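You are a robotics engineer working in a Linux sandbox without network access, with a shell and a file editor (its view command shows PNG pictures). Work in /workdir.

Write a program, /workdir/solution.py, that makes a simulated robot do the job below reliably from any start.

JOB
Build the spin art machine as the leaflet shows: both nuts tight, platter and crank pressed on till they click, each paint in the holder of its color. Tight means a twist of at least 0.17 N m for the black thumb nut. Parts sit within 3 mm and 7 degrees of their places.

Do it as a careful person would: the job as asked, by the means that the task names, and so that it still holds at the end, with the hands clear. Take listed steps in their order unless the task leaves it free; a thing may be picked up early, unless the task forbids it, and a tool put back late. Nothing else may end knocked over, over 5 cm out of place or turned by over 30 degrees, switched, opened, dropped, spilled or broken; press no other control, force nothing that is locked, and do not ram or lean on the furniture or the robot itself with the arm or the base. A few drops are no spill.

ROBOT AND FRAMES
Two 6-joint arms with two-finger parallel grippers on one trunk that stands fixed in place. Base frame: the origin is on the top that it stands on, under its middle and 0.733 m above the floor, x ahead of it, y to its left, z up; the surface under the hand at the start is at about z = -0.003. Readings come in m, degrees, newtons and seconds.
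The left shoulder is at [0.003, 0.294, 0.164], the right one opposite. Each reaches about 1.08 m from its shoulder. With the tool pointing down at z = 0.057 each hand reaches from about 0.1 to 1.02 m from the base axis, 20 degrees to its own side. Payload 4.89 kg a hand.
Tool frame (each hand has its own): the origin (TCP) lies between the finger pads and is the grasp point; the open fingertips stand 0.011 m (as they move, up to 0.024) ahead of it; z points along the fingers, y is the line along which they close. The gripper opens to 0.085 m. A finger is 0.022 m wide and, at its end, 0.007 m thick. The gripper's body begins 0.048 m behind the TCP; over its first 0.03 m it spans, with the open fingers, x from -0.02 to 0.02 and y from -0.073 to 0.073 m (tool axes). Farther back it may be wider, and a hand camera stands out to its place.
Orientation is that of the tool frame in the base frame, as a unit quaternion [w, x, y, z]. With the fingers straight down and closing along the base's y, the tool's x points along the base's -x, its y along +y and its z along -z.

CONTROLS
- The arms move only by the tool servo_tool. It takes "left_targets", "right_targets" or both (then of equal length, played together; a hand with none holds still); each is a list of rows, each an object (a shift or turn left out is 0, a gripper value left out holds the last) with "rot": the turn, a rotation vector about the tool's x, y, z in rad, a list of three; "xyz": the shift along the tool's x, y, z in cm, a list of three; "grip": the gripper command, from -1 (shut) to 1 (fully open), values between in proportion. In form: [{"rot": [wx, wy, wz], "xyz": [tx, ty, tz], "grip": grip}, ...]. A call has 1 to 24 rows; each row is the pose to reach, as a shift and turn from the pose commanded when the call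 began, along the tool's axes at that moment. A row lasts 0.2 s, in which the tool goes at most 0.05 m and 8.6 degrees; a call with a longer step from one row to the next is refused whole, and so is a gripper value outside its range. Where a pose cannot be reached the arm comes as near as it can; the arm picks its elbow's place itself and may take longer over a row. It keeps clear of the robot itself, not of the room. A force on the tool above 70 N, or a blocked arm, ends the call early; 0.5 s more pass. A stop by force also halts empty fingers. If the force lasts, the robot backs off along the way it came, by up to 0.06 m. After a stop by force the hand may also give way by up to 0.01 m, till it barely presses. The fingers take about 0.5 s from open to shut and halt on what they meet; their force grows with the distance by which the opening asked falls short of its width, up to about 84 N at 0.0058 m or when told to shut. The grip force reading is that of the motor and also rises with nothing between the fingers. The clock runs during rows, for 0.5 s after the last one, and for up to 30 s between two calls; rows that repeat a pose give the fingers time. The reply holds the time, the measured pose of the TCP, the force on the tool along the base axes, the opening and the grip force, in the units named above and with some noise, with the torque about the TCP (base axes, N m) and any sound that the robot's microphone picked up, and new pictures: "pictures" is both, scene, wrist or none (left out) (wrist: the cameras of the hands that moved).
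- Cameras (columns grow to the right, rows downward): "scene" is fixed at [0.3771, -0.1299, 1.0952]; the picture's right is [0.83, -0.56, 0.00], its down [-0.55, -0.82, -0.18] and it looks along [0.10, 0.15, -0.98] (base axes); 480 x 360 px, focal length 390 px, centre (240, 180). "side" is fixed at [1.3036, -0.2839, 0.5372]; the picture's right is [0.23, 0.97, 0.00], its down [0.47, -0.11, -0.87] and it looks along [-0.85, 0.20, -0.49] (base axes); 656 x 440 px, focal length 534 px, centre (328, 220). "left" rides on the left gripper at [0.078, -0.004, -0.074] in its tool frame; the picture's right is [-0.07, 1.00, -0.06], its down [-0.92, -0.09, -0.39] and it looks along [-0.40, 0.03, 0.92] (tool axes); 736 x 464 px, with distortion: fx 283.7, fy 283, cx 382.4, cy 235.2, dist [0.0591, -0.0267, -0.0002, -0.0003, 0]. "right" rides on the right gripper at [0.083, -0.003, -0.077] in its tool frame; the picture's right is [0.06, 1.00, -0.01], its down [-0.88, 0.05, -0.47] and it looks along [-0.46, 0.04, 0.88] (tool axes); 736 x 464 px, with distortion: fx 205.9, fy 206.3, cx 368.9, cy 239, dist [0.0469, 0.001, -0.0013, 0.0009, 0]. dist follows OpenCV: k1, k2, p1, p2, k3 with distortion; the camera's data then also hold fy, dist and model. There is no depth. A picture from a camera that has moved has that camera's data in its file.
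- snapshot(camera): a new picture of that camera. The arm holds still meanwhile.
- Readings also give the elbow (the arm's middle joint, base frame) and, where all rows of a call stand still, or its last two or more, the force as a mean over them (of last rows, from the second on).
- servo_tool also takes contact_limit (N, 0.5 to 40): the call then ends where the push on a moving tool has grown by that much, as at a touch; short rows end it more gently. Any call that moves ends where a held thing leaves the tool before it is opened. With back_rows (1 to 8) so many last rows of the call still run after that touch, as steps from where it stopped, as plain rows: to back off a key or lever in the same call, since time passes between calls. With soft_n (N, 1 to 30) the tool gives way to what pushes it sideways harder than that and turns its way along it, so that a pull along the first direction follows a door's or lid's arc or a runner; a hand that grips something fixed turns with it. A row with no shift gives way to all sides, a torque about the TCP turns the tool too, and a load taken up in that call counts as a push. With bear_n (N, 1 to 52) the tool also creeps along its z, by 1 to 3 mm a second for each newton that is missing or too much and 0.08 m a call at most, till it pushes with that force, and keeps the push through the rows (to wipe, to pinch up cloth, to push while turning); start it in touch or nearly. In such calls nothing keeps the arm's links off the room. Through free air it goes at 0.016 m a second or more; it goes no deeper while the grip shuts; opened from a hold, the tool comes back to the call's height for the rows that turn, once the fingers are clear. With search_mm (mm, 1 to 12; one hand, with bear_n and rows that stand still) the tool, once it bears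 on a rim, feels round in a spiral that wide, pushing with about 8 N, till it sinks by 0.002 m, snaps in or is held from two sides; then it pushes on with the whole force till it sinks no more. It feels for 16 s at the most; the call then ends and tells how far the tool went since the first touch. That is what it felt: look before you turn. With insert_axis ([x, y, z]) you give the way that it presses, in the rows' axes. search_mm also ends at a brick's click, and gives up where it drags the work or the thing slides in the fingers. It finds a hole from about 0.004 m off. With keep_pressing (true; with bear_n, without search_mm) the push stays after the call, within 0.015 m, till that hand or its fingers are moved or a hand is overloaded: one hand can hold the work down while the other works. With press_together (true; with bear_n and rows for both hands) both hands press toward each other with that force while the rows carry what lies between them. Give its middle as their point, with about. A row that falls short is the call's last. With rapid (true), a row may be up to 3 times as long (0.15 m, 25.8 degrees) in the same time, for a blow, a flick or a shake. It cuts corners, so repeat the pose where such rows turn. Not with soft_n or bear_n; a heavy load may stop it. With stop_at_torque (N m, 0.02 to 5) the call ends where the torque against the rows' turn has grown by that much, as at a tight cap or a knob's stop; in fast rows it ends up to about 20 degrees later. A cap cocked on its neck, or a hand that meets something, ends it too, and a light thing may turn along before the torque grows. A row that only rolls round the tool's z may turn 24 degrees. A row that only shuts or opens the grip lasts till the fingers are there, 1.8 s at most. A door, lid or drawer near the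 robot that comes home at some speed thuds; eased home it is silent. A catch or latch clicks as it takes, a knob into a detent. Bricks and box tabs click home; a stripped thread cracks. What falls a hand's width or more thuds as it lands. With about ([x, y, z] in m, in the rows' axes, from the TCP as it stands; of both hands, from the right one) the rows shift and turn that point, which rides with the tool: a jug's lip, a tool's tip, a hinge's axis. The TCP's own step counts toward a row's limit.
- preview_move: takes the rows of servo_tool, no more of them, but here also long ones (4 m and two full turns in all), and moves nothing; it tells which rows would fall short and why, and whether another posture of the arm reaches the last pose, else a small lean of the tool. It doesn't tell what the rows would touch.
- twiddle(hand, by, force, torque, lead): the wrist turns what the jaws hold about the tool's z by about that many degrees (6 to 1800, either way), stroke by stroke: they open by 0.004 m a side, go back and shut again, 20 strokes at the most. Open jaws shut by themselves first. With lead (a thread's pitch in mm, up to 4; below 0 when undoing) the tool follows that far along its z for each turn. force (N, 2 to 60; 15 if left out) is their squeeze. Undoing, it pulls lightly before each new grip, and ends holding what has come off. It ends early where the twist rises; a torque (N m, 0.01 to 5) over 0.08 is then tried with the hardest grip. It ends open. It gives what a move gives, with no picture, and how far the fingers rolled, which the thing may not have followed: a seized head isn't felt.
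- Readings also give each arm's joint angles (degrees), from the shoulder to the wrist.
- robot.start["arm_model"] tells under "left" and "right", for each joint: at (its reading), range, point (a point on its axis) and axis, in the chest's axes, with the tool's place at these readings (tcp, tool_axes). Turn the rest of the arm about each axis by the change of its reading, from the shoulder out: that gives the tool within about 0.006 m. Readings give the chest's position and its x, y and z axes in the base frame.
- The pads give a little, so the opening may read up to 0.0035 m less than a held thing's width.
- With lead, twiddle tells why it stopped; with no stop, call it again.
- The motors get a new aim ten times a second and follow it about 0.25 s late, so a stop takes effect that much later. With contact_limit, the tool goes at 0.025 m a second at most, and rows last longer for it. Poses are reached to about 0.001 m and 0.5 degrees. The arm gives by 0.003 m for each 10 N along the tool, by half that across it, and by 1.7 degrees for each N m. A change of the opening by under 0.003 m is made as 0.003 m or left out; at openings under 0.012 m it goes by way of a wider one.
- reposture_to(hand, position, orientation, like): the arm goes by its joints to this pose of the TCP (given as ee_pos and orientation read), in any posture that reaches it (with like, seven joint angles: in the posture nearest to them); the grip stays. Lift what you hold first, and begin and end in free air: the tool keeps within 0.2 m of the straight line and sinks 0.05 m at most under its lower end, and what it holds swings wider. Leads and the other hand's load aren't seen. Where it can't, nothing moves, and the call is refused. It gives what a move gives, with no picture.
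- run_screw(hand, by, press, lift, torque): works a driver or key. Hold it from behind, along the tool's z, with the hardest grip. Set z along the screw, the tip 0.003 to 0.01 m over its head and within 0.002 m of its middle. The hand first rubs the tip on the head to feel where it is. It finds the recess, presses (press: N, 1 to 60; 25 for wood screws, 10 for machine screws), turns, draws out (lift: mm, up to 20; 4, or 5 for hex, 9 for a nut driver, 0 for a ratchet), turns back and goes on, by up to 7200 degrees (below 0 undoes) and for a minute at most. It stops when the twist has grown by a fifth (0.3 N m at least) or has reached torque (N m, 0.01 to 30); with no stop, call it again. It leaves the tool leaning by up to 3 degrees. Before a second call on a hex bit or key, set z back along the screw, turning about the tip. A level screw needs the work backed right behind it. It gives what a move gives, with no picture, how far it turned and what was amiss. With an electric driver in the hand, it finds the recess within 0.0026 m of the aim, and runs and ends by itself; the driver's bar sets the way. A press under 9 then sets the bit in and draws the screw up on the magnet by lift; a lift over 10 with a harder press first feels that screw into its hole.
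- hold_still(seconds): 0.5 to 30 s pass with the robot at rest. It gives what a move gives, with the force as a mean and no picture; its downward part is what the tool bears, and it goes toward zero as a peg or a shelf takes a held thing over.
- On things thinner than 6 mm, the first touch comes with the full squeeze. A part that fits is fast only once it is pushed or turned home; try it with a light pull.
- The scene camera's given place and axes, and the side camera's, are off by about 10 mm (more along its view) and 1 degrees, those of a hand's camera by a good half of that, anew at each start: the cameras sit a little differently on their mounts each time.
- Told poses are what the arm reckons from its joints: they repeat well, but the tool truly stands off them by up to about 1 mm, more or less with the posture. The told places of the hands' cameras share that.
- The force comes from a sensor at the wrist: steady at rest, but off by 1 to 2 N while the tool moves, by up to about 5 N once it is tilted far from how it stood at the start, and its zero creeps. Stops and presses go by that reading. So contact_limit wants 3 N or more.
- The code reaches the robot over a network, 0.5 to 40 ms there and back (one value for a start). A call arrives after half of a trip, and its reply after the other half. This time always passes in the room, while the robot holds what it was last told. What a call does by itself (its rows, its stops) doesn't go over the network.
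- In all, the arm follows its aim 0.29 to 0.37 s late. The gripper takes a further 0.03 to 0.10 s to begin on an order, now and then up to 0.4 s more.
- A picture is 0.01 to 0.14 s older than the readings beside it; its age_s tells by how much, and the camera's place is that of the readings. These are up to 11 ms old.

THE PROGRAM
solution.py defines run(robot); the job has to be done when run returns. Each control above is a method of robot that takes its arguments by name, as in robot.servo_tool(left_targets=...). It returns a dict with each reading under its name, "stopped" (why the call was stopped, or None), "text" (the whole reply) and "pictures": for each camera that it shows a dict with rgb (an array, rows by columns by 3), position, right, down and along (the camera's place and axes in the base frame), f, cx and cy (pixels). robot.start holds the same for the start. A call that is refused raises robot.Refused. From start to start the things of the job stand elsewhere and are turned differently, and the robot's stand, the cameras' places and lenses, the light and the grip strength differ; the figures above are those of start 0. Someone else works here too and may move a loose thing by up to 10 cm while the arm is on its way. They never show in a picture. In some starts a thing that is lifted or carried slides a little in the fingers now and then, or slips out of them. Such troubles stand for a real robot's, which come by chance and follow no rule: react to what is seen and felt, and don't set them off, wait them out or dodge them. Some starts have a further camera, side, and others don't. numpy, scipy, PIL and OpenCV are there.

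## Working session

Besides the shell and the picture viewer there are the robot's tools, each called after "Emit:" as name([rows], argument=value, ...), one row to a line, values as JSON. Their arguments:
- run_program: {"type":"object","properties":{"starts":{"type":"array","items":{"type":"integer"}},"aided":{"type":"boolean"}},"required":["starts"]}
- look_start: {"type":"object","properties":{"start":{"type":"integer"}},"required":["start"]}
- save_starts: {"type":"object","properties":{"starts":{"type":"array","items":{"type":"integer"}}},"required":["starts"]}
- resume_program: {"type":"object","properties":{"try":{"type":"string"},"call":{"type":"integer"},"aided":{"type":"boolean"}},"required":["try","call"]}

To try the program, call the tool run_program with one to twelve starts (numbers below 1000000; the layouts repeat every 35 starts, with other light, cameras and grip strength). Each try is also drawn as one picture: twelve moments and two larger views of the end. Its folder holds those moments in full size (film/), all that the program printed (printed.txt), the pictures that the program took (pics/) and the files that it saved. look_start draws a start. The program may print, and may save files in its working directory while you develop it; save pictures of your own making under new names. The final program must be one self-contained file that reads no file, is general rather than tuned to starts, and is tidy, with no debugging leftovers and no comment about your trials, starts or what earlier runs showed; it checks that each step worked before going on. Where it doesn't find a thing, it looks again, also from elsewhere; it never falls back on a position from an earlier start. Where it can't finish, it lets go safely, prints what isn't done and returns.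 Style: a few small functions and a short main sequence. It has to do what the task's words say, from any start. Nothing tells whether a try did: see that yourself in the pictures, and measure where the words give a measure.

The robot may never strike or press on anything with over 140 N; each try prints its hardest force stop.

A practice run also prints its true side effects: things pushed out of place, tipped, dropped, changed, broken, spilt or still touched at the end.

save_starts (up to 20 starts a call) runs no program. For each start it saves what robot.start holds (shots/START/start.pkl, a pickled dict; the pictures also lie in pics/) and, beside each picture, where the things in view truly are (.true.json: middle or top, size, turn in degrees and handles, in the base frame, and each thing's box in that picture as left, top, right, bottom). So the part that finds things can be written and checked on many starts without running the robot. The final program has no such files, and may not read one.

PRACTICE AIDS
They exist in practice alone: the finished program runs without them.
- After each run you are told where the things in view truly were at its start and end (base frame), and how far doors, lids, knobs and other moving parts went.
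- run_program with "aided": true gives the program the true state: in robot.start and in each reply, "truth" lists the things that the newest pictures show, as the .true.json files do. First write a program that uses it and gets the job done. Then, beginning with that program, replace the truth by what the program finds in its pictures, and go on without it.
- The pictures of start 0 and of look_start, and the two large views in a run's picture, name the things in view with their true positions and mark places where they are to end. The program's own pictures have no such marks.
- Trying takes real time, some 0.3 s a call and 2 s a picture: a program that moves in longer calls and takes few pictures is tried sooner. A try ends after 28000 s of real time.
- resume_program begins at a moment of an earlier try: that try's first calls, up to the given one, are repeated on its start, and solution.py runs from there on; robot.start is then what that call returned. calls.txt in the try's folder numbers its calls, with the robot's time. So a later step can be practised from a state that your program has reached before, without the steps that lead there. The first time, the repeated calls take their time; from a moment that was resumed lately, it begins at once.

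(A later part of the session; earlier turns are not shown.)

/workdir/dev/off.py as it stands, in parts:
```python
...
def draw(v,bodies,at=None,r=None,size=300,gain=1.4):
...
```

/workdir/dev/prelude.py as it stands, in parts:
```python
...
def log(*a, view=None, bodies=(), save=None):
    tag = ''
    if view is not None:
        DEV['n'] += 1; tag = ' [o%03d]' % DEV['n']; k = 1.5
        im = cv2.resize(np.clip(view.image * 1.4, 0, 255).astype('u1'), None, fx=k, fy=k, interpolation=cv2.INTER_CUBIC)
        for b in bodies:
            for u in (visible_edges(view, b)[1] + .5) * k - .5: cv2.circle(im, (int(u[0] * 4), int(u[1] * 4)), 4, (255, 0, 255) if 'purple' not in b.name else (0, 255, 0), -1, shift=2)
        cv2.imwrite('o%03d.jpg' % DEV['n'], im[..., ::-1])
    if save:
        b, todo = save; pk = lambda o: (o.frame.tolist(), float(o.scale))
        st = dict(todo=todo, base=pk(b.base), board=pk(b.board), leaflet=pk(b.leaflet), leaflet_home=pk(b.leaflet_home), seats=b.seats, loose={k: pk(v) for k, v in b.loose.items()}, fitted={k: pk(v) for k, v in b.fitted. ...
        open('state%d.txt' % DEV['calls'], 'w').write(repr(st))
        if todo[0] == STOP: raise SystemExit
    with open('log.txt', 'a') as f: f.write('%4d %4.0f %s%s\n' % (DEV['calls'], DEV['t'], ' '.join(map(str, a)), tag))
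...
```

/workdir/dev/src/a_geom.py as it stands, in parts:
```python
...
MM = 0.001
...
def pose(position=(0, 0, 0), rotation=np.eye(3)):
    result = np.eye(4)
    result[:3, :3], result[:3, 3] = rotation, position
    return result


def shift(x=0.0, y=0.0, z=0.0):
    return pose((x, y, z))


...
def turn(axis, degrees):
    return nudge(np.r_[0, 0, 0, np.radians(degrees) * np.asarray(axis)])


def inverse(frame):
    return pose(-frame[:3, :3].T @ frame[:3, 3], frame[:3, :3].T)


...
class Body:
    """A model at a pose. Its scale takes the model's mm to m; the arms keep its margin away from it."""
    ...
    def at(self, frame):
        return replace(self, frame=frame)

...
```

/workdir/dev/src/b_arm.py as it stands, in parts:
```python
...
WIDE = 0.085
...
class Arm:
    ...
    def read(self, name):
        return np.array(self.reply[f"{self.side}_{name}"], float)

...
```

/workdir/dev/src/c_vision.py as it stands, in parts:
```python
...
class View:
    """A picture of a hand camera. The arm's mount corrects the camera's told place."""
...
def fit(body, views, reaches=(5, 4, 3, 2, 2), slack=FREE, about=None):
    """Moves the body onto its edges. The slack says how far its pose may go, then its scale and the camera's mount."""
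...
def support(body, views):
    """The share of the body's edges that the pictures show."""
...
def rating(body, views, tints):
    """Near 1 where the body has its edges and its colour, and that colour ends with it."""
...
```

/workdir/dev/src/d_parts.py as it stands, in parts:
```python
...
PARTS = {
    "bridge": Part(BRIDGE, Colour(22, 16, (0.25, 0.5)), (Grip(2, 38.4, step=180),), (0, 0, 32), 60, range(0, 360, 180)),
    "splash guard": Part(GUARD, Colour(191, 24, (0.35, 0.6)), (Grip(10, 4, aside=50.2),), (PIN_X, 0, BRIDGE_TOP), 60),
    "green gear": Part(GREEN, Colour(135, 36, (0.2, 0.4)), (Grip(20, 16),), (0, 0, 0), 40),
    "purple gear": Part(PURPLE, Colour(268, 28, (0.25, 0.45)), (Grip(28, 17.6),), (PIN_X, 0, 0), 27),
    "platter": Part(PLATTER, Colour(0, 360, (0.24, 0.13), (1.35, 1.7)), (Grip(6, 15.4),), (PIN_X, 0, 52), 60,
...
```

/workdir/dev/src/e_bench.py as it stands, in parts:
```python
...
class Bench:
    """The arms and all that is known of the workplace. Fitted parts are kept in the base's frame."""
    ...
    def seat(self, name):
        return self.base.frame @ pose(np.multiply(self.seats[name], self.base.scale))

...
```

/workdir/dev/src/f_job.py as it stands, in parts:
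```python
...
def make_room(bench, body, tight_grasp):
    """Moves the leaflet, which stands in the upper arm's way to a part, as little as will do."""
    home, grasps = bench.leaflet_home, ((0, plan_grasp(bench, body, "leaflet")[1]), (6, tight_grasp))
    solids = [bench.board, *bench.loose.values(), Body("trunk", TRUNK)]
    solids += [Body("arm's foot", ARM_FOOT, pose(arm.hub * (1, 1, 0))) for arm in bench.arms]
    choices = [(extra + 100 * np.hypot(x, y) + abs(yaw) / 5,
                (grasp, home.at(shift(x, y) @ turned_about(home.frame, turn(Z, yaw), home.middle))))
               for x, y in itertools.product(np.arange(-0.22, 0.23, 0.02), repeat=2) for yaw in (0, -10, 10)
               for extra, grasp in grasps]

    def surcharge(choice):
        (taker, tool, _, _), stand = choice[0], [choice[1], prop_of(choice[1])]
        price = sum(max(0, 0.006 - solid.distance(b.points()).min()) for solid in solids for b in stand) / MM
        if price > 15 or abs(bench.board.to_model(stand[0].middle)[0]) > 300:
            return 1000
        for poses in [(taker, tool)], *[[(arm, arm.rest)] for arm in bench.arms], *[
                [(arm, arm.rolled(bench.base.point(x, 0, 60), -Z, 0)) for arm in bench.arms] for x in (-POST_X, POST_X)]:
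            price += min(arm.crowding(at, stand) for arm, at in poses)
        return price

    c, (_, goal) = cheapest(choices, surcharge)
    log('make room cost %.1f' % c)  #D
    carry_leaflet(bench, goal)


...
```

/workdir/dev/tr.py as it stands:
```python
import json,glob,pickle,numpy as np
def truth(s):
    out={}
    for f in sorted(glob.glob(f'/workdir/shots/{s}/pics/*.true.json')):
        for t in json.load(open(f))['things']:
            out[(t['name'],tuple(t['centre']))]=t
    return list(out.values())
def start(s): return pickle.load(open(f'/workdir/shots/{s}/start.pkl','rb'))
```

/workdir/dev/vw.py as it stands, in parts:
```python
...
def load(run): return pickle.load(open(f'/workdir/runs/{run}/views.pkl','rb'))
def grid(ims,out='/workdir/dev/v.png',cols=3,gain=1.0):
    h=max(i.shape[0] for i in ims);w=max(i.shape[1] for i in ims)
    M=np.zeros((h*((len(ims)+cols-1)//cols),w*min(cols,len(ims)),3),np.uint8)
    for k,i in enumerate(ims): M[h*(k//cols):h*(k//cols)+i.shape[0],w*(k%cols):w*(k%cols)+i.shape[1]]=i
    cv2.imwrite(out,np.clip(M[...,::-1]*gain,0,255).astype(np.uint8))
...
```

```bash
cd /workdir; sed -n 355,363p runs/011_start31/calls.txt | cut -c1-400; cd dev; bash lg 011 31 "== crank" 30 "   T \|seek"; echo; bash lg 011 14 "== crank" 40 "   T \|seek"; echo; sed -n 570,577p ../runs/011_start15/log.txt | cut -c1-200; tail -2 ../runs/011_start9/log.txt | cut -c1-200
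```

```text
355 971.6 s servo_tool
356 975.6 s servo_tool
357 976.8 s servo_tool
358 980.4 s servo_tool
359 981.6 s servo_tool
360 983.0 s servo_tool
361 984.2 s servo_tool
362 985.0 s servo_tool
363 986.2 s servo_tool
 340 942 ===== crank
 340 942 inspect [ 0.704 -0.221 0.008] right cost 7 [-0. -0. -1.]
 348 957 grasp crank at [ 0.7198 -0.2339 0.0162] tilt 91 right cost 16.6 pitch 62 tooltilt 29 gripz 15 crowd 0.0
 350 964 before grasp 0.62 [0.3 0. 0.3] [o059]
 352 968 gap 14.4 of 14.2 68.8 [-0.9 0.4 0.1]
 353 968 load 0.56/0.56 [-0.5 -0.1 -0.5] [ 0.3 0.4 -0.6] gap 14.4 [o060]
 354 970 set down crank [ 0.522 -0.235 0.008] cost -9.3 tilt 0 tooltilt 62
 358 980 at -0.2 [ 0.9 -2.6 1.4]
 360 983 TROUBLE the right arm was stopped: out of reach | ["rt by 0.004 m and 0.0 degrees)\nright joints allow a turn about the tool's z of: [60.0, -
 362 985 TROUBLE the right arm was stopped: out of reach | ["rt by 0.008 m and 0.0 degrees)\nright joints allow a turn about the tool's z of: [60.0, -
 364 987 TROUBLE the right arm was stopped: out of reach | ["rt by 0.008 m and 0.0 degrees)\nright joints allow a turn about the tool's z of: [60.0, -
 366 989 TROUBLE the right arm was stopped: out of reach | ["rt by 0.008 m and 0.0 degrees)\nright joints allow a turn about the tool's z of: [60.0, -
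 368 991 TROUBLE the right arm was stopped: out of reach | ["rt by 0.008 m and 0.0 degrees)\nright joints allow a turn about the tool's z of: [60.0, -
 370 993 TROUBLE the right arm was stopped: out of reach | ["rt by 0.008 m and 0.0 degrees)\nright joints allow a turn about the tool's z of: [60.0, -
 372 995 TROUBLE the right arm was stopped: out of reach | ["rt by 0.008 m and 0.0 degrees)\nright joints allow a turn about the tool's z of: [60.0, -
 374 997 TROUBLE the right arm was stopped: out of reach | ["rt by 0.008 m and 0.0 degrees)\nright joints allow a turn about the tool's z of: [60.0, -
 376 999 TROUBLE the right arm was stopped: out of reach | ["rt by 0.008 m and 0.0 degrees)\nright joints allow a turn about the tool's z of: [60.0, -
 378 1001 TROUBLE the right arm was stopped: out of reach | ["rt by 0.008 m and 0.0 degrees)\nright joints allow a turn about the tool's z of: [60.0, 
 380 1002 TROUBLE the right arm was stopped: out of reach | ["rt by 0.008 m and 0.0 degrees)\nright joints allow a turn about the tool's z of: [60.0, 
 382 1004 TROUBLE the right arm was stopped: out of reach | ["rt by 0.008 m and 0.0 degrees)\nright joints allow a turn about the tool's z of: [60.0, 
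 384 1006 TROUBLE the right arm was stopped: out of reach | ["rt by 0.008 m and 0.0 degrees)\nright joints allow a turn about the tool's z of: [60.0, 
 386 1008 TROUBLE the right arm was stopped: out of reach | ["rt by 0.008 m and 0.0 degrees)\nright joints allow a turn about the tool's z of: [60.0, 
 387 1009 TROUBLE the right arm was stopped: out of reach | ["ort by 0.03 m and 4.0 degrees)\nright joints allow a turn about the tool's z of: [60.0, 
 389 1011 TROUBLE the right arm was stopped: out of reach | ["rt by 0.008 m and 0.0 degrees)\nright joints allow a turn about the tool's z of: [60.0, 
 391 1013 TROUBLE the right arm was stopped: out of reach | ["rt by 0.008 m and 0.0 degrees)\nright joints allow a turn about the tool's z of: [60.0, 
 393 1014 TROUBLE the right arm was stopped: out of reach | ["rt by 0.008 m and 0.0 degrees)\nright joints allow a turn about the tool's z of: [60.0, 
 395 1016 TROUBLE the right arm was stopped: out of reach | ["rt by 0.008 m and 0.0 degrees)\nright joints allow a turn about the tool's z of: [60.0, 
 397 1018 TROUBLE the right arm was stopped: out of reach | ["rt by 0.008 m and 0.0 degrees)\nright joints allow a turn about the tool's z of: [60.0, 
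 399 1020 TROUBLE the right arm was stopped: out of reach | ["rt by 0.008 m and 0.0 degrees)\nright joints allow a turn about the tool's z of: [60.0, 

 377 938 ===== crank
 377 938 inspect [ 0.679 -0.361 0.003] right cost 8 [-0. -0. -1.]
 386 954 grasp crank at [ 0.6748 -0.3807 0.0108] tilt 90 right cost 62.1 pitch 110 tooltilt 20 gripz 15 crowd 8.2
 386 954 grasp crank at [ 0.6748 -0.3807 0.0108] tilt 90 right cost 16.5 pitch 62 tooltilt 28 gripz 10 crowd 0.0
 386 954 make room cost 4.0
 386 954 carry leaflet left cost -1.0 [ 0.5 -0.1] by [-0. 0.02 0. ] 10
 389 973 TROUBLE the left arm was stopped: out of reach | ["bow: [-0.0822, -0.3878, 0.563]\nleft joints allow a turn about the tool's z of: [180.0, -1
 389 973 inspect [ 0.678 -0.361 0.003] right cost 8 [-0. -0. -1.]
 398 989 grasp crank at [ 0.6745 -0.3805 0.0113] tilt 90 right cost 60.5 pitch -110 tooltilt 25 gripz 10 crowd 9.8
 402 1003 before grasp 0.51 [ 0.1 -0.2 0.1] [o062]
 403 1006 TROUBLE the fingers met something on their way to the crank | ["0], [0.0, 1.0, 0.0], [0.0, 0.0, 1.0]]\nstopped in row 13 (right hand): the f
 405 1010 inspect [ 0.678 -0.361 0.003] right cost 8 [-0. -0. -1.]
 414 1020 grasp crank at [ 0.6746 -0.3805 0.011 ] tilt 89 right cost 62.0 pitch 110 tooltilt 21 gripz 15 crowd 8.2
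 414 1020 grasp crank at [ 0.6746 -0.3805 0.011 ] tilt 89 right cost 16.4 pitch 62 tooltilt 27 gripz 15 crowd 0.0
 414 1020 make room cost 4.0
 414 1020 carry leaflet left cost -0.4 [ 0.5 -0.1] by [-0. 0.02 0. ] 10
 417 1040 TROUBLE the left arm was stopped: out of reach | ["lbow: [-0.0818, -0.3881, 0.5631]\nleft joints allow a turn about the tool's z of: [0.0, -
 417 1040 inspect [ 0.678 -0.361 0.003] right cost 8 [-0. -0. -1.]
 426 1056 grasp crank at [ 0.6747 -0.3807 0.0108] tilt 89 right cost 62.2 pitch -110 tooltilt 21 gripz 15 crowd 8.2
 426 1056 grasp crank at [ 0.6747 -0.3807 0.0108] tilt 89 right cost 16.4 pitch 62 tooltilt 27 gripz 15 crowd 0.0
 426 1056 make room cost 4.0
 426 1056 carry leaflet left cost -0.3 [ 0.5 -0.1] by [-0. 0.02 0. ] 10
 429 1075 TROUBLE the left arm was stopped: out of reach | ["bow: [-0.082, -0.3899, 0.5631]\nleft joints allow a turn about the tool's z of: [180.0, -
 429 1075 inspect [ 0.678 -0.361 0.003] right cost 8 [-0. -0. -1.]
 439 1093 grasp crank at [ 0.6747 -0.3807 0.0109] tilt 90 right cost 63.2 pitch -110 tooltilt 20 gripz 15 crowd 8.5
 439 1093 grasp crank at [ 0.6747 -0.3807 0.0109] tilt 90 right cost 16.7 pitch 54 tooltilt 36 gripz 10 crowd 0.0
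 439 1093 make room cost 4.0
 439 1093 carry leaflet left cost -0.4 [ 0.5 -0.1] by [-0. 0.02 0. ] 10
 442 1112 TROUBLE the left arm was stopped: out of reach | ["elbow: [-0.084, -0.386, 0.563]\nleft joints allow a turn about the tool's z of: [180.0, -
 442 1112 inspect [ 0.678 -0.361 0.003] right cost 8 [-0. -0. -1.]
 451 1129 grasp crank at [ 0.6746 -0.3807 0.011 ] tilt 90 right cost 62.3 pitch 110 tooltilt 20 gripz 15 crowd 8.2
 451 1129 grasp crank at [ 0.6746 -0.3807 0.011 ] tilt 90 right cost 16.4 pitch 62 tooltilt 28 gripz 10 crowd 0.0
 451 1129 make room cost 4.0
 451 1129 carry leaflet left cost -0.6 [ 0.5 -0.1] by [-0. 0.02 0. ] 10
 454 1147 TROUBLE the left arm was stopped: out of reach | ["bow: [-0.082, -0.3879, 0.5629]\nleft joints allow a turn about the tool's z of: [180.0, -
 454 1147 inspect [ 0.678 -0.361 0.003] right cost 8 [-0. -0. -1.]
 463 1164 grasp crank at [ 0.6744 -0.3807 0.0109] tilt 90 right cost 61.2 pitch -110 tooltilt 25 gripz 10 crowd 10.0
 467 1178 before grasp 0.51 [ 0.1 -0.2 0.1] [o063]
 468 1181 TROUBLE the fingers met something on their way to the crank | ["0], [0.0, 1.0, 0.0], [0.0, 0.0, 1.0]]\nstopped in row 13 (right hand): the f

 537 1252    up 0.18 any 0.06 t90
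 537 1252   seek second nut [0.168 0.458] 0.28 (array([0.1527, 0.3322, 0.0108]), 92)
 537 1252    up 0.02 any 0.20 t59
 537 1252   seek second nut [0.408 0.334] 0.28 (array([0.1527, 0.3322, 0.0108]), 92)
 537 1252 inspect [0.153 0.332 0.011] right cost 13 [ 0.24 -0.   -0.97]
 539 1275 TROUBLE the right arm was stopped: out of reach | ["m; short by 0.015 m and 1.0 degrees)\nright joints allow a turn about the tool's z of: [60.0, -170.0]\nchest position: [-0.0, 0.0, 0.1639]
 539 1275 inspect [0.153 0.332 0.011] right cost 13 [ 0.24 -0.   -0.97]
 540 1277 TROUBLE the right arm was stopped: out of reach | ["m; short by 0.036 m and 2.0 degrees)\nright joints allow a turn about the tool's z of: [60.0, -170.0]\nchest position: [-0.0, 0.0, 0.1639]
  89  123   seek bridge [0.668 0.11 ] 0.67 (array([0.6669, 0.0084, 0.016 ]), 0)
  89  123   seek splash guard [0.48 0.27] 0.80 (array([0.4767, 0.2479, 0.0249]), 0)
```

```bash
cd /workdir; python -c "
import pickle,glob
f=sorted(glob.glob('shots/*/start.pkl'))[0]
d=pickle.load(open(f,'rb'))
print(d.keys()); print(d['arm_model']['right'])"; grep -rh "out of reach" runs/*/printed.txt | sort | uniq -c | sort -rn | cut -c1-400 | head
```

```text
dict_keys(['stopped', 'text', 'time_s', 'left_ee_pos', 'left_orientation', 'left_wrist_force', 'left_moment', 'left_finger_gap', 'left_gripper_force', 'left_joint angles', 'left_elbow', 'right_ee_pos', 'right_orientation', 'right_wrist_force', 'right_moment', 'right_finger_gap', 'right_gripper_force', 'right_joint angles', 'right_elbow', 'chest position', 'chest axes', 'pictures', 'arm_model'])
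{'at': [-13.2, -20.62, 0.0, 109.53, 88.99, 90.01, -13.14], 'range': [[-170.0, 170.0], [-95.0, 112.0], [0.0, 0.0], [2.0, 164.0], [-66.0, 273.0], [-170.0, 170.0], [-175.0, 175.0]], 'point': [[0.06, -0.42, 0.0], [0.0915, -0.2856, 0.0], [0.0915, -0.2856, 0.0], [-0.0841, -0.379, 0.3978], [0.2975, -0.4685, 0.4052], [0.3265, -0.3449, 0.4052], [0.424, -0.3678, 0.3054]], 'axis': [[0.0, 0.0, 1.0], [0.2284, 0.9736, 0.0], [0.0, 0.0, 0.0], [0.2284, 0.9736, 0.0], [-0.2284, -0.9736, 0.0], [-0.9736, 0.2284, -0.0014], [0.0013, -0.0004, -1.0]], 'slides': [False, False, False, False, False, False, False], 'tcp': [0.4241, -0.3678, 0.1633], 'tool_axes': [[-1.0, 0.001, -0.0013], [0.001, 1.0, -0.0004], [0.0013, -0.0004, -1.0]]}
     26 Trying again: the right arm was stopped: out of reach
      5 Trying again: the left arm was stopped: out of reach
      1 TROUBLE the left arm was stopped: out of reach time_s: 54.3
      1 TROUBLE the left arm was stopped: out of reach 3
      1    TEXT ['left hand out of reach, approached as far as the arm can: row 4 (row 4: the arm would meet the other arm; short by 0.005 m and 0.0 degrees)']
```

```bash
cd /workdir/dev; cat vw.py; cat off.py | head -60; bash lg 011 12 "== first nut" 75 "seek\|inspect\|base\b.*(" | cut -c1-130
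```

```text
import pickle,numpy as np,cv2
def load(run): return pickle.load(open(f'/workdir/runs/{run}/views.pkl','rb'))
def grid(ims,out='/workdir/dev/v.png',cols=3,gain=1.0):
    h=max(i.shape[0] for i in ims);w=max(i.shape[1] for i in ims)
    M=np.zeros((h*((len(ims)+cols-1)//cols),w*min(cols,len(ims)),3),np.uint8)
    for k,i in enumerate(ims): M[h*(k//cols):h*(k//cols)+i.shape[0],w*(k%cols):w*(k%cols)+i.shape[1]]=i
    cv2.imwrite(out,np.clip(M[...,::-1]*gain,0,255).astype(np.uint8))
def proj(v,X):
    R=np.array([v['right'],v['down'],v['along']]);K=np.array([[v['f'],0,v['cx']],[0,v.get('fy',v['f']),v['cy']],[0,0,1]])
    return cv2.projectPoints((np.atleast_2d(X)-v['position'])@R.T,np.zeros(3),np.zeros(3),K,np.array(v.get('dist',np.zeros(5)),float))[0][:,0]
def crop(v,X,r,size=400):
    u=proj(v,X)[0];k=size/(2*r)
    return cv2.warpAffine(v['rgb'],np.array([[k,0,size/2-k*u[0]],[0,k,size/2-k*u[1]]]),(size,size),flags=cv2.INTER_CUBIC)
import glob,time,pickle,sys
from vw import load,grid
import tr
DBG=[];log=lambda *a,**k:DBG.append(" ".join(map(str,a)))
for f in sorted(glob.glob('/workdir/dev/src/*.py')): exec(compile(open(f).read(),f,'exec'))
RUNS={int(r.split('start')[1]):r.split('/')[-1] for r in glob.glob('/workdir/runs/009_*')+glob.glob('/workdir/runs/010_*')}
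def data(n):
    class R: start=tr.start(n)
    D,T=load(RUNS[n]);arms={s:Arm(R,s) for s in('left','right')};V=[]
    try:
        for s,m in pickle.load(open('/workdir/dev/cal/%d.pkl'%n,'rb'))['mount'].items(): arms[s].mount=m*USECAL
    except FileNotFoundError: pass
    for d in D:
        if d['side']!='scene':
            v=View(d,arms[d['side']],d['tool'],d['gap']);v.tag=d['tag'];v.rgb=d['rgb'];v.tool=d['tool'];V.append(v)
    return V,T,arms
USECAL=1
def draw(v,bodies,at=None,r=None,size=300,gain=1.4):
    if at is None: k=1;o=np.zeros(2);sz=(736,464)
    else:
        r=r*v.focal[0]/norm(v.eye-at);k=size/2/r;o=size/2-k*v.project(np.array(at));sz=(size,size)
    im=cv2.warpAffine(np.clip(v.rgb*gain,0,255).astype('u1'),np.array([[k,0,o[0]],[0,k,o[1]]]),sz,flags=cv2.INTER_CUBIC)
    for b in bodies:
        W=b.to_world(b.edges(v.eye)[0]);W=W[~b.hides(W,v.eye)]
        for u in v.project(W)*k+o: cv2.circle(im,(int(u[0]*4),int(u[1]*4)),4,(255,0,255) if 'purple' not in b.name and 'red' not in b.name else (0,255,0),-1,shift=2)
    return im
def setup(n):
    V,T,arms=data(n);C=pickle.load(open('/workdir/dev/cal/%d.pkl'%n,'rb'));g=lambda k:[t for t in T if k in t['name']][0]
    base=Body('base',BASE,*C['base']['left']);z=base.point(z=-15.7)[2]
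    board=Body('board',BOARD,pose([*g('board')['centre'][:2],z])@turn(Z,g('board')['yaw']))
    for a in arms.values():
        pts=board.to_world(at_height(np.random.RandomState(0).uniform(-1,1,(400,2))*(400,150),0))
        a.grey=np.median(np.concatenate([sample(v.image,v.project(pts))[v.without([base]).shows(pts)] for v in V if v.arm is a and v.tag in('high','survey')]),0)
    return V,T,arms,base,board,C
 208 358 ===== first nut
 216 373 grasp first nut at [ 0.4858 -0.2987 0.0023] tilt 0 right cost 5.2 pitch 0 tooltilt 0 gripz 4 crowd 0.0
 219 382 before grasp 0.67 [-0.1 -0.2 0. ] [o033]
 221 387 T black thumb nut (0.486, -0.299, 0.01) 1 -22.0
 221 387 gap 24.8 of 24.2 75.1 [-0.4 0.1 0.2]
 222 387 load 0.32/0.32 [-1.3 -0.1 0.6] [ 0.2 0. -0. ] gap 24.8 [o034]
 223 389 T black thumb nut (0.486, -0.299, 0.041) 1 -22.0
 224 394 T black thumb nut (0.508, -0.156, 0.086) 0 156.0
 225 397 T black thumb nut (0.515, -0.102, 0.103) 1 86.0
 226 397 load 0.64/0.64 [-0.9 -0.1 1.5] [-0.3 0.8 0. ] gap 24.4 [o035]
 226 397 base moved [ 0.1 -0.6 -0.6] 0.20 deg sup 0.75 [o036]
 227 399 T black thumb nut (0.515, -0.103, 0.085) 1 86.0
 228 399 load 0.66/0.66 [-0.8 0. 1. ] [ 0.2 0.7 -0. ] gap 24.4 [o037]
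 228 399 base moved [ 0.1 -0.1 -0.1] 0.01 deg sup 0.76 [o038]
 229 400 T black thumb nut (0.515, -0.103, 0.083) 1 86.0
 230 402 T black thumb nut (0.516, -0.103, 0.073) 1 86.0
 230 402 lowered to 5.8 [-0.2 -0.1 0.2] off [0.3 0.1]
 231 404 T black thumb nut (0.515, -0.103, 0.072) 0 86.0
 237 412 base moved [-0.4 0. 0.1] 0.09 deg sup 0.74 [o039]
 237 412 confirm 0.69 [ 0. 0. -1.4] [o040]
 237 412 reach over right cost 10.7 (-75, 0, 75, 140, -140)
 239 413 base moved [ 0.2 -0.2 -0.1] 0.01 deg sup 0.77 [o041]
 241 418 nut stands off 5.40
 244 423 hold left cost -3.3 tilt 0
 247 432 holds with [1.1 0.5 1.8]
 248 498 T gear bridge (0.508, 0.031, 0.054) 0 93.0
 248 498 T black thumb nut (0.515, -0.103, 0.069) 0 40.0
 248 498 twiddle 1130.0 7 None sunk 2.0 None [0.5, 0.6, 1.4]
 249 564 T green gear (0.507, 0.032, 0.033) 0 10.0
 249 564 T orange gear (0.51, -0.022, 0.047) 0 -139.0
 249 564 T gear bridge (0.508, 0.031, 0.054) 0 92.0
 249 564 T black thumb nut (0.513, -0.103, 0.067) 0 2.0
 249 564 twiddle 743.0 7 the twist at the wrist rose to the torque asked for sunk 4.0 None [0.7, 0.9, 1.2]
 256 581 nut stands off 0.19
 257 582 ===== second nut
 265 598 grasp second nut at [0.7559 0.1571 0.0015] tilt 91 left cost 30.5 pitch -110 tooltilt 19 gripz 4 crowd 0.0
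 267 606 before grasp 0.57 [-0. -0. 0.] [o042]
 269 610 T black thumb nut (0.764, 0.157, 0.002) 90 84.0
 269 610 gap 25.2 of 24.2 74.8 [ 2.2 -0.7 1.5]
 270 610 load 0.19/0.19 [ 0.9 -0.1 -1.1] [0.2 1.9 0.2] gap 25.2 [o043]
 270 610 TROUBLE the second nut does not sit right in the fingers | []
 271 613 T black thumb nut (0.764, 0.156, 0.052) 90 84.0
 271 613 set down second nut [ 0.527 -0.252 0.014] cost 20.8 tilt 90 tooltilt 20
 272 615 T black thumb nut (0.764, 0.156, 0.066) 90 84.0
 273 618 T black thumb nut (0.531, -0.247, 0.066) 90 142.0
 274 620 T black thumb nut (0.531, -0.247, 0.041) 89 142.0
 275 623 T black thumb nut (0.531, -0.247, 0.014) 89 142.0
 275 623 at -1.1 [ 0.2 -0.5 2. ]
 276 625 T black thumb nut (0.531, -0.247, 0.014) 90 142.0
 285 642 grasp second nut at [ 0.5257 -0.2526 0.0137] tilt 91 right cost 8.9 pitch -35 tooltilt 56 gripz 4 crowd 0.0
 288 650 before grasp 0.58 [ 0. -0. 0.2] [o044]
 290 655 T black thumb nut (0.531, -0.246, 0.014) 90 142.0
 290 655 gap 25.2 of 24.2 74.7 [ 3.9 1.9 -0.7]
 291 655 load 0.45/0.45 [ 1. -0. -2.3] [ 0.1 0.5 -0. ] gap 25.2 [o045]
 292 657 T black thumb nut (0.531, -0.246, 0.044) 90 142.0
 293 659 T black thumb nut (0.531, -0.245, 0.144) 90 142.0
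 294 663 T black thumb nut (0.499, 0.166, 0.135) 1 171.0
 295 664 T black thumb nut (0.501, 0.166, 0.103) 0 171.0
 296 664 load 0.79/0.79 [-0.8 0.3 0.9] [-0. -0.4 -0.1] gap 25.2 [o046]
 296 664 base moved [-2.6 -0.4 -0.5] 0.72 deg sup 0.22 [o047]
 297 667 T black thumb nut (0.527, 0.031, 0.273) 34 164.0
 298 669 T black thumb nut (0.529, 0.032, 0.272) 34 -102.0
 300 671 T black thumb nut (0.527, 0.031, 0.272) 34 168.0
 302 673 T black thumb nut (0.526, 0.033, 0.272) 34 78.0
 304 675 T black thumb nut (0.528, 0.033, 0.273) 34 -13.0
 306 683 T black thumb nut (0.503, 0.163, 0.11) 4 163.0
 307 684 T black thumb nut (0.501, 0.166, 0.104) 1 170.0
 308 684 load 0.79/0.79 [-0.7 0.3 0.7] [-0. -0.3 -0.1] gap 25.2 [o048]
 308 684 base moved [-1.8 -1.4 -0.2] 0.15 deg sup 0.21 [o049]
 309 686 T black thumb nut (0.525, 0.032, 0.274) 35 163.0
 310 689 T black thumb nut (0.527, 0.033, 0.274) 35 -102.0
 312 691 T black thumb nut (0.526, 0.033, 0.274) 35 168.0
 314 693 T black thumb nut (0.525, 0.034, 0.273) 35 78.0
 316 695 T black thumb nut (0.526, 0.035, 0.274) 34 -12.0
 318 702 T black thumb nut (0.502, 0.162, 0.11) 4 163.0
```

```bash
cd /workdir/dev; cat > ov.py <<'E'
import sys,cv2,numpy as np
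# ov.py run:start:n[:cx,cy,r] ...
ims=[]
for a in sys.argv[1:]:
    p=a.split(':');im=cv2.imread('/workdir/runs/%s_start%s/o%03d.jpg'%(p[0].zfill(3),p[1],int(p[2])))
    if len(p)>3:
        cx,cy,r=map(int,p[3].split(','));im=cv2.getRectSubPix(im,(int(2*r*1.586),2*r),(cx,cy))
    im=cv2.resize(im,(552,348),interpolation=cv2.INTER_AREA);cv2.putText(im,a,(4,14),0,0.45,(0,255,255),1);ims.append(im[...,::-1])
from vw import grid
grid(ims,cols=3 if len(ims)>4 else 2)
E
python ov.py 11:4:34:552,450,200 11:4:36:552,450,200 11:12:43:552,450,200 11:12:47 11:22:20 11:22:17 11:15:49:552,400,200 11:12:59:552,400,200 11:2:82
```

```text
(no output)
```

View /workdir/dev/v.png

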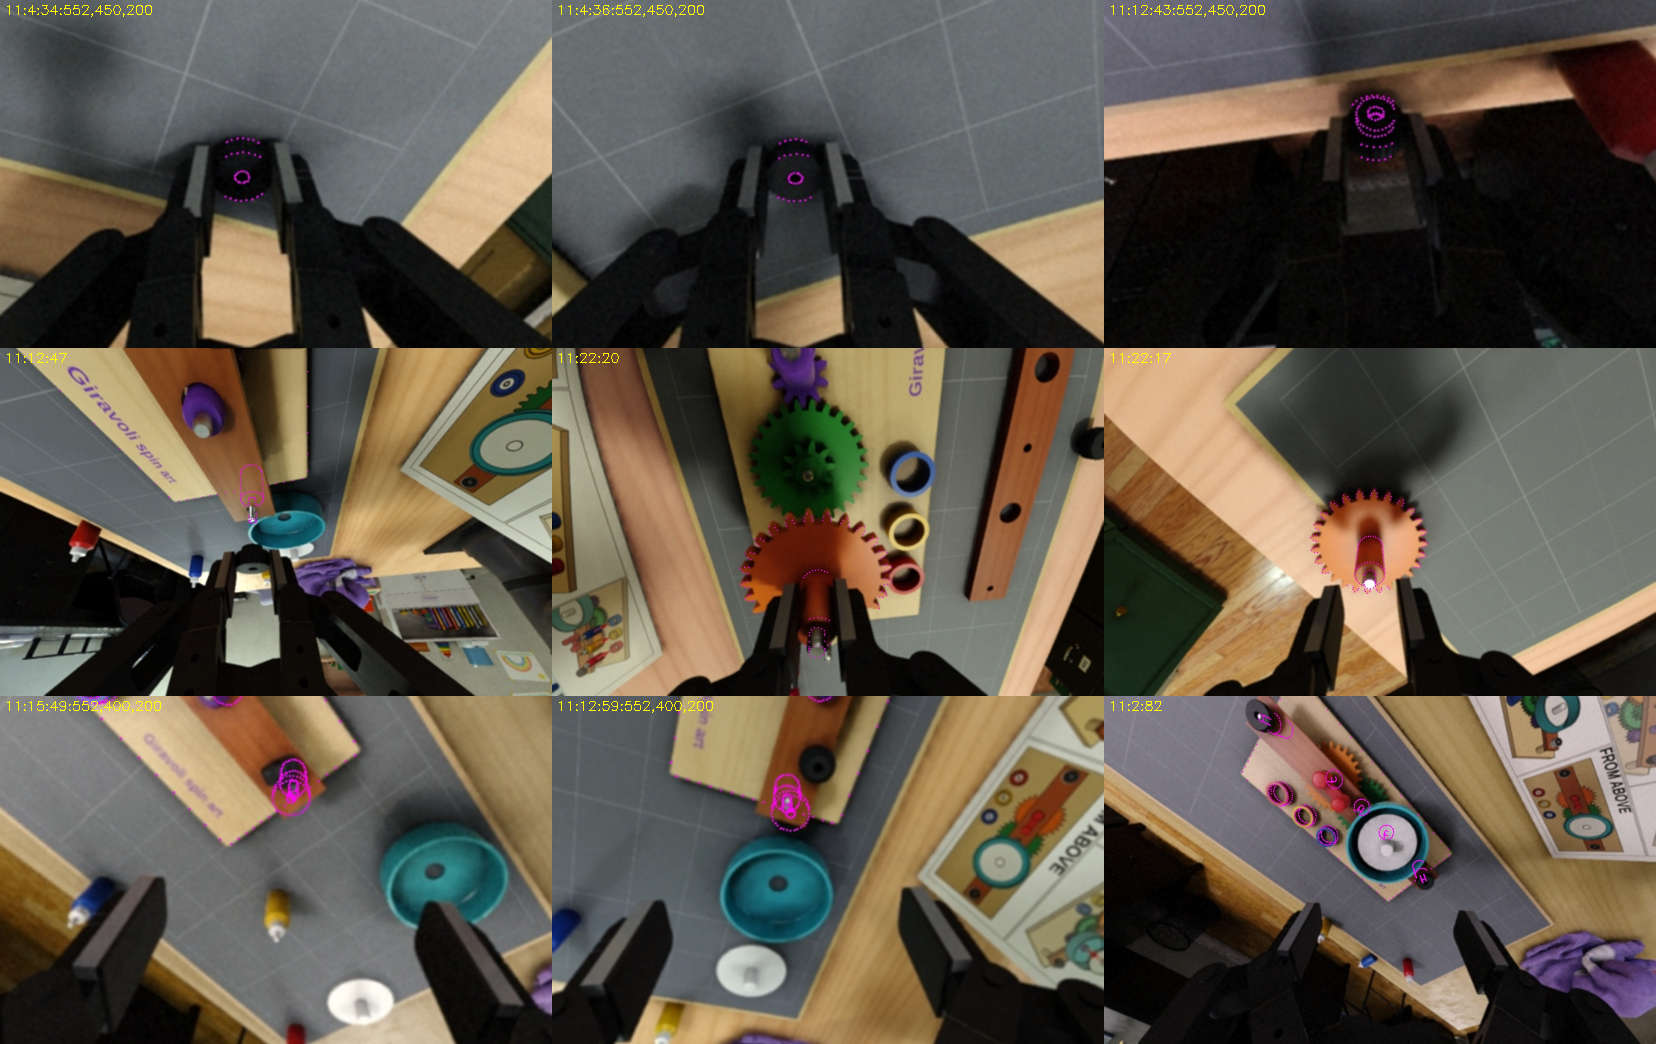

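```bash
cd /workdir/dev; bash lg 011 15 "== second nut" 32 "seek\|inspect\|base\b.*(\|T .*gear" | cut -c1-130; echo; bash lg 011 12 "^ 3[3-9][0-9] " 100 "seek\|inspect\|base\b.*(\|T .*gear\|0.27[0-9])" | grep -B22 "o059" | cut -c1-130; echo;  bash lg 011 2 "== platter" 40 "seek\|inspect\|base\b.*(\|T .*gear\|T .*nut" | cut -c1-130
```

```text
 260 608 ===== second nut
 268 623 grasp second nut at [0.6722 0.2914 0.0109] tilt 0 left cost 7.0 pitch 0 tooltilt 0 gripz 4 crowd 0.0
 270 627 before grasp 0.68 [0.2 0. 0. ] [o042]
 272 631 T black thumb nut (0.672, 0.291, 0.019) 1 159.0
 272 631 gap 23.0 of 23.3 85.4 [-0.6 -0.9 1.2]
 273 631 load 0.60/0.60 [ 0.7 0.2 -1.9] [-0.1 3.5 0. ] gap 23.0 [o043]
 274 633 T black thumb nut (0.673, 0.291, 0.049) 1 159.0
 275 635 T black thumb nut (0.673, 0.291, 0.073) 1 159.0
 276 640 T black thumb nut (0.458, 0.119, 0.11) 0 -51.0
 277 640 load 0.41/0.42 [-1.8 -0.4 -2.6] [ 0.3 -12.6 -0. ] gap 22.7 [o044]
 277 640 SLID
 277 640 base moved [-0.5 -0.2 0.2] 0.88 deg sup 0.87 [o045]
 278 642 T black thumb nut (0.458, 0.117, 0.091) 12 -51.0
 279 642 load 0.47/0.49 [-2. 0.3 3.9] [-0.4 10.4 -0. ] gap 22.7 [o046]
 279 642 SLID
 279 642 base moved [ 0.1 -0.9 0.2] 0.09 deg sup 0.79 [o047]
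 280 644 T black thumb nut (0.458, 0.114, 0.093) 2 -52.0
 281 646 T black thumb nut (0.458, 0.114, 0.084) 2 -52.0
 281 646 lowered to 7.3 [-0.3 -0.1 1.4] off [-0. -0.1]
 282 647 T black thumb nut (0.455, 0.102, 0.077) 90 -11.0
 288 655 base moved [-0.2 0.6 0.1] 0.00 deg sup 0.63 [o048]
 288 655 confirm 0.00 [ 1. -1.1 -1.6] [o049]
 288 655 TROUBLE the second nut is not on its seat | []
 471 1089 TROUBLE the second nut is not to be found | []
 539 1275 TROUBLE the right arm was stopped: out of reach | ["m; short by 0.015 m and 1.0 degrees)\nright joints allow a turn abou
 540 1277 TROUBLE the right arm was stopped: out of reach | ["m; short by 0.036 m and 2.0 degrees)\nright joints allow a turn abou
 541 1279 TROUBLE the right arm was stopped: out of reach | ["m; short by 0.036 m and 2.0 degrees)\nright joints allow a turn abou
 542 1281 TROUBLE the right arm was stopped: out of reach | ["m; short by 0.036 m and 2.0 degrees)\nright joints allow a turn abou
 543 1283 TROUBLE the right arm was stopped: out of reach | ["m; short by 0.036 m and 2.0 degrees)\nright joints allow a turn abou

 332 727 T black thumb nut (0.582, -0.24, 0.01) 0 62.0
 332 727 at -0.8 [-0.4 0.1 -1.5]
 341 739 grasp second nut at [ 0.5817 -0.2401 0.0023] tilt 0 right cost 6.1 pitch 0 tooltilt 0 gripz 4 crowd 0.0
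 343 742 before grasp 0.60 [-0. 0.1 0. ] [o052]
 345 746 T black thumb nut (0.582, -0.24, 0.01) 1 62.0
 345 746 gap 24.0 of 24.2 74.8 [0. 0. 0.5]
 346 746 load 0.49/0.49 [ 1.4 0.3 -2.1] [-0.2 3.4 0. ] gap 24.0 [o053]
 347 748 T black thumb nut (0.582, -0.239, 0.04) 0 62.0
 348 750 T black thumb nut (0.581, -0.239, 0.115) 0 62.0
 349 753 T black thumb nut (0.502, 0.167, 0.115) 0 94.0
 350 754 T black thumb nut (0.501, 0.167, 0.102) 0 94.0
 351 754 load 0.55/0.55 [-2.3 0. 2.8] [-0.3 -3.2 0. ] gap 24.0 [o054]
 351 754 base moved [-0.5 -0.4 -0.4] 0.01 deg sup 0.82 [o055]
 352 756 T black thumb nut (0.501, 0.167, 0.085) 1 94.0
 353 756 load 0.59/0.59 [-2.8 -0.1 3. ] [ 0.1 -3.7 0. ] gap 24.0 [o056]
 353 756 SLID
 353 756 base moved [ 0.1 0.1 -0.3] 0.05 deg sup 0.78 [o057]
 354 758 T black thumb nut (0.501, 0.164, 0.085) 4 94.0
 355 760 T black thumb nut (0.5, 0.164, 0.078) 4 94.0
 355 760 lowered to 8.5 [ 0. -0.3 4.5] off [-0.4 -0. ]
 356 761 T black thumb nut (0.492, 0.132, 0.067) 180 -122.0
 362 768 base moved [-0.1 0. 0.2] 0.01 deg sup 0.70 [o058]
 362 768 confirm 0.00 [-1.9 -2.2 3.2] [o059]

 431 1019 ===== platter
 439 1034 grasp platter at [0.7434 0.353 0.0012] tilt 17 left cost 8.3 pitch 0 tooltilt 17 gripz 6 crowd 0.0
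 441 1039 before grasp 0.62 [-0.1 -0.2 0.1] [o075]
 443 1044 T white platter (0.743, 0.357, 0.014) 17 -15.0
 443 1044 gap 15.2 of 14.9 58.3 [ 0.4 -1. 1.9]
 444 1044 load 0.69/0.69 [-0.3 0.2 0.5] [ 0. 0.7 -0. ] gap 15.2 [o076]
 445 1046 T white platter (0.744, 0.356, 0.043) 17 -15.0
 446 1048 T white platter (0.744, 0.357, 0.143) 17 -15.0
 447 1051 T white platter (0.516, -0.01, 0.143) 1 -15.0
 448 1052 T white platter (0.515, -0.01, 0.112) 1 -15.0
 449 1052 load 0.66/0.66 [ 0. -0.1 -0.8] [-0.1 0.2 0. ] gap 15.2 [o077]
 449 1052 base moved [ 0.4 0.3 -0.2] 0.04 deg sup 0.81 [o078]
 450 1054 T white platter (0.516, -0.009, 0.094) 1 -15.0
 451 1054 load 0.71/0.71 [ 0.2 0.1 -1. ] [ 0.2 0.1 -0. ] gap 15.2 [o079]
 451 1054 base moved [ 0.1 -0.2 0.1] 0.08 deg sup 0.77 [o080]
 452 1055 T white platter (0.516, -0.009, 0.092) 1 -15.0
 453 1058 T white platter (0.516, -0.009, 0.083) 1 -15.0
 453 1058 lowered to 1.8 [ 0. -0.8 5.7] off [0.4 0.3]
 454 1060 T white platter (0.516, -0.009, 0.083) 0 -15.0
 460 1068 base moved [ 0.1 -0.1 0.5] 0.07 deg sup 0.71 [o081]
 460 1068 confirm 0.00 [ 0. -0. 0.] [o082]
 460 1068 TROUBLE the platter is not on its seat | []
 635 1422 TROUBLE the platter is not to be found | []
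 810 1808 TROUBLE the platter is not to be found | []
 994 2152 TROUBLE the platter is not to be found | []
1200 2572 TROUBLE the platter is not to be found | []
1369 2922 TROUBLE the platter is not to be found | []
1568 3293 TROUBLE the platter is not to be found | []
```

```bash
cd /workdir/runs/011_start2; ls pics | sed -n '1,4p;180,200p' | tr '\n' ' '; ls pics | wc -l; cat pics/$(ls pics | grep json | sed -n 90p); ls state*; du -sh /workdir/runs; df -h /workdir | tail -1; cat /workdir/dev/tr.py
```

```text
000_left.json 000_left.png 000_right.json 000_right.png 1122_left.png 1124_left.json 1124_left.png 1128_right.json 1128_right.png 1130_right.json 1130_right.png 1132_right.json 1132_right.png 1135_right.json 1135_right.png 1137_right.json 1137_right.png 1139_right.json 1139_right.png 113_right.json 113_right.png 1141_right.json 1141_right.png 1144_right.json 1144_right.png 1186
{"position": [0.5856, 0.1607, 0.3758], "right": [-0.6207, 0.781, -0.0701], "down": [0.6619, 0.5698, 0.4871], "along": [0.4204, 0.2559, -0.8705], "f": 242.6, "cx": 358.1, "cy": 237.4, "fy": 242.8, "dist": [0.0182, -0.0065, 0.001, 0.0002, 0], "model": "radial", "age_s": 0.079}state119.txt
state148.txt
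state179.txt
state248.txt
state294.txt
state344.txt
state373.txt
state431.txt
state89.txt
3.1G	/workdir/runs
/dev/vda        252G  4.7G   77G   6% /
import json,glob,pickle,numpy as np
def truth(s):
    out={}
    for f in sorted(glob.glob(f'/workdir/shots/{s}/pics/*.true.json')):
        for t in json.load(open(f))['things']:
            out[(t['name'],tuple(t['centre']))]=t
    return list(out.values())
def start(s): return pickle.load(open(f'/workdir/shots/{s}/start.pkl','rb'))
```

```bash
cd /workdir/dev; cat > rv.py <<'E'
from off import *
import json,os
def rdir(run,n): return '/workdir/runs/%03d_start%d/'%(run,n)
def cam(j): return pose(j['position'],Rotation.from_matrix(np.c_[j['right'],j['down'],j['along']]).as_matrix())
def rbench(run,n,call):
    d=rdir(run,n);k=max(c for c in [int(f[5:-4]) for f in os.listdir(d) if f.startswith('state')] if c<=call)
    class R: start=tr.start(n%35)
    b=Bench(R);st=eval(open(d+'state%d.txt'%k).read())
    b.seats=st['seats']
    for k in 'base','board','leaflet','leaflet_home': setattr(b,k,replace(getattr(b,k),frame=np.array(st[k][0]),scale=st[k][1]))
    for k in 'loose','fitted': setattr(b,k,{m:Body(m,PARTS[m].shape,np.array(v[0]),v[1]) for m,v in st[k].items()})
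    for a,v in zip(b.arms,st['arms']):
        a.cam=inverse(a.tool)@cam(json.load(open(d+'pics/000_%s.json'%a.side)))
        a.mount,a.grey,a.rest=map(np.array,v)
    b.dir=d
    b.shots={}
    if os.path.exists(d+'shots.txt'): b.shots={q[0]:q[1:] for q in map(eval,open(d+'shots.txt'))}
    return b
def rview(b,call,gap=WIDE):
    a=[a for a in b.arms if os.path.exists(b.dir+'pics/%03d_%s.json'%(call,a.side))][0]
    j=json.load(open(b.dir+'pics/%03d_%s.json'%(call,a.side)));j['rgb']=cv2.imread(b.dir+'pics/%03d_%s.png'%(call,a.side))[...,::-1].copy()
    tool=cam(j)@inverse(a.cam)
    if call in b.shots: tool,gap=np.array(b.shots[call][0]),b.shots[call][1]
    v=View(j,a,tool,gap);v.rgb=j['rgb'];v.tool=tool;v.gap=gap;return v
E
python - <<'E'
from rv import *
b=rbench(11,2,460)
V=[rview(b,c) for c in (458,460)]
body=b.loose['platter']
for yaw in 0,30,170:
    ideal=body.at(shift(z=0.0015)@b.seat('platter')@turn(Z,yaw))
    f=fit(ideal,V,slack=(0.01,0.01,0.01,0,0,0.2))
    print((f.position-ideal.position)/MM,support(f,V),rating(f,V,[PARTS['platter'].colour(v) for v in V]))
print(body.shape, b.seats)
E
```

```text
[ 0.80588589 -1.62180843  1.76529513] 0.23430706810025476 0.0
[ 0.80685094 -1.55352397  1.45091721] 0.23927778660229715 0.0
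[ 0.82169255 -1.66365329  1.92050615] 0.23381224728670497 0.0
(Prism(r=39.4, z0=0, z1=4.2, x=0.0, y=0.0, hx=0.0, hy=0.0, bore=0.0, teeth=0, coloured=True), Prism(r=7.6, z0=4.2, z1=25.3, x=0.0, y=0.0, hx=0.0, hy=0.0, bore=0.0, teeth=0, coloured=True)) {'bridge': (0, 0, 32), 'splash guard': (54.8, 0, 42.0), 'green gear': (0, 0, 0), 'purple gear': (54.8, 0, 0), 'platter': (54.8, 0, 52), 'crank': (-54.8, 0, 52), 'orange gear': (-54.8, 0, 0), 'red paint': (-100.3, -72.2, 0), 'yellow paint': (-55.2, -72.2, 0), 'blue paint': (-10.0, -72.2, 0), 'first nut': (-137.6, 0, 42.0), 'second nut': (137.6, 0, 42.0)}
```

```bash
cd /workdir/dev; ls ../runs/011_start2/pics | grep "^4[4-6]" | grep png | tr '\n' ' '; grep "^ 45[4-9]\|^ 460" ../runs/011_start2/log.txt | cut -c1-150; python - <<'E'
from rv import *
b=rbench(11,2,460)
V=[rview(b,c) for c in (458,460)]
body=b.loose['platter']
ideal=body.at(shift(z=0.0015)@b.seat('platter'))
f=fit(ideal,V,slack=(0.01,0.01,0.01,0,0,0.2))
print([a.grey for a in b.arms])
grid([draw(v,[f],ideal.middle,0.07,400,1.0) for v in V]+[np.dstack([cv2.resize(PARTS['platter'].colour(V[0]),(600,400))*255]*3).astype('u1')])
E
```

```text
444_right.png 446_right.png 448_right.png 450_right.png 453_right.png 458_right.png 460_right.png 467_right.png 469_right.png  454 1060         T white platter (0.516, -0.009, 0.083) 0 -15.0
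 455 1062 inspect [ 0.516 -0.01   0.082] left cost 6 [-0. -0. -1.]
 460 1068   base moved [ 0.1 -0.1  0.5] 0.07 deg sup 0.71 [o081]
 460 1068   confirm 0.00 [ 0. -0.  0.] [o082]
 460 1068 TROUBLE the platter is not on its seat | []
 460 1068 inspect [ 0.516 -0.01   0.07 ] right cost 6 [-0. -0. -1.]
[array([75.9547348 , 74.71580505, 80.26025391]), array([50.16854477, 55.87468338, 53.99913025])]
```

View /workdir/dev/v.png

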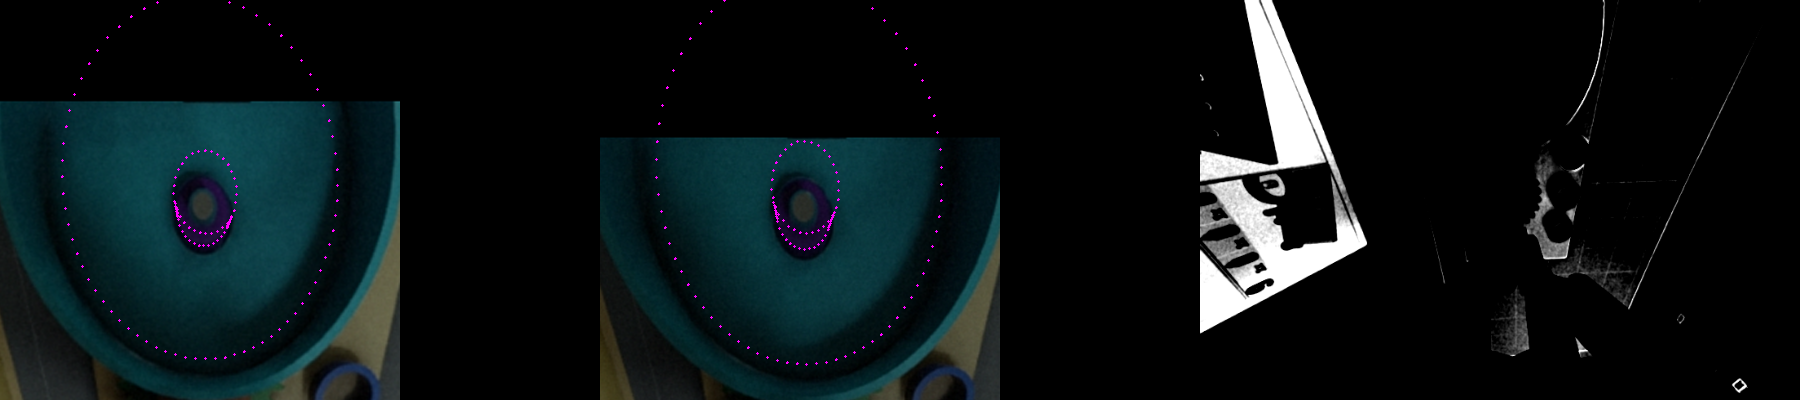

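```bash
cd /workdir/runs/011_start2; grep -n "twiddle" calls.txt | head; sed -n 455,461p calls.txt; grep -c snapshot calls.txt; ls pics | grep -c png; grep snapshot calls.txt | awk '{print $1}' | sed -n '60,110p' | tr '\n' ' '; echo; ls pics | grep png | grep -v ^000 | sort -n | sed -n '60,110p' | tr '\n' ' '
```

```text
285:285 558.3 s twiddle
286:286 629.4 s twiddle
334:334 786.8 s twiddle
335:335 856.0 s twiddle
455 1061.5 s servo_tool
456 1063.9 s servo_tool
457 1065.2 s servo_tool
458 1065.2 s snapshot
459 1067.7 s servo_tool
460 1067.7 s snapshot
461 1073.3 s servo_tool
589
593
166 168 177 179 182 184 186 188 191 197 208 210 212 215 218 224 226 228 230 233 237 239 246 248 251 253 255 257 260 263 265 272 274 276 298 300 302 304 307 311 313 320 322 324 347 349 351 354 357 362 364 
196_right.png 198_right.png 208_right.png 210_right.png 213_right.png 215_right.png 217_right.png 220_right.png 223_right.png 230_right.png 242_right.png 244_right.png 246_right.png 250_right.png 253_right.png 259_right.png 261_right.png 263_right.png 266_right.png 269_right.png 273_right.png 275_right.png 283_right.png 285_right.png 288_right.png 290_right.png 292_right.png 294_right.png 298_right.png 301_right.png 303_right.png 310_right.png 312_right.png 314_right.png 339_left.png 341_left.png 344_left.png 346_left.png 349_left.png 353_left.png 355_left.png 362_left.png 364_left.png 367_left.png 392_left.png 394_left.png 396_left.png 399_left.png 402_left.png 408_left.png 410_left.png 
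```

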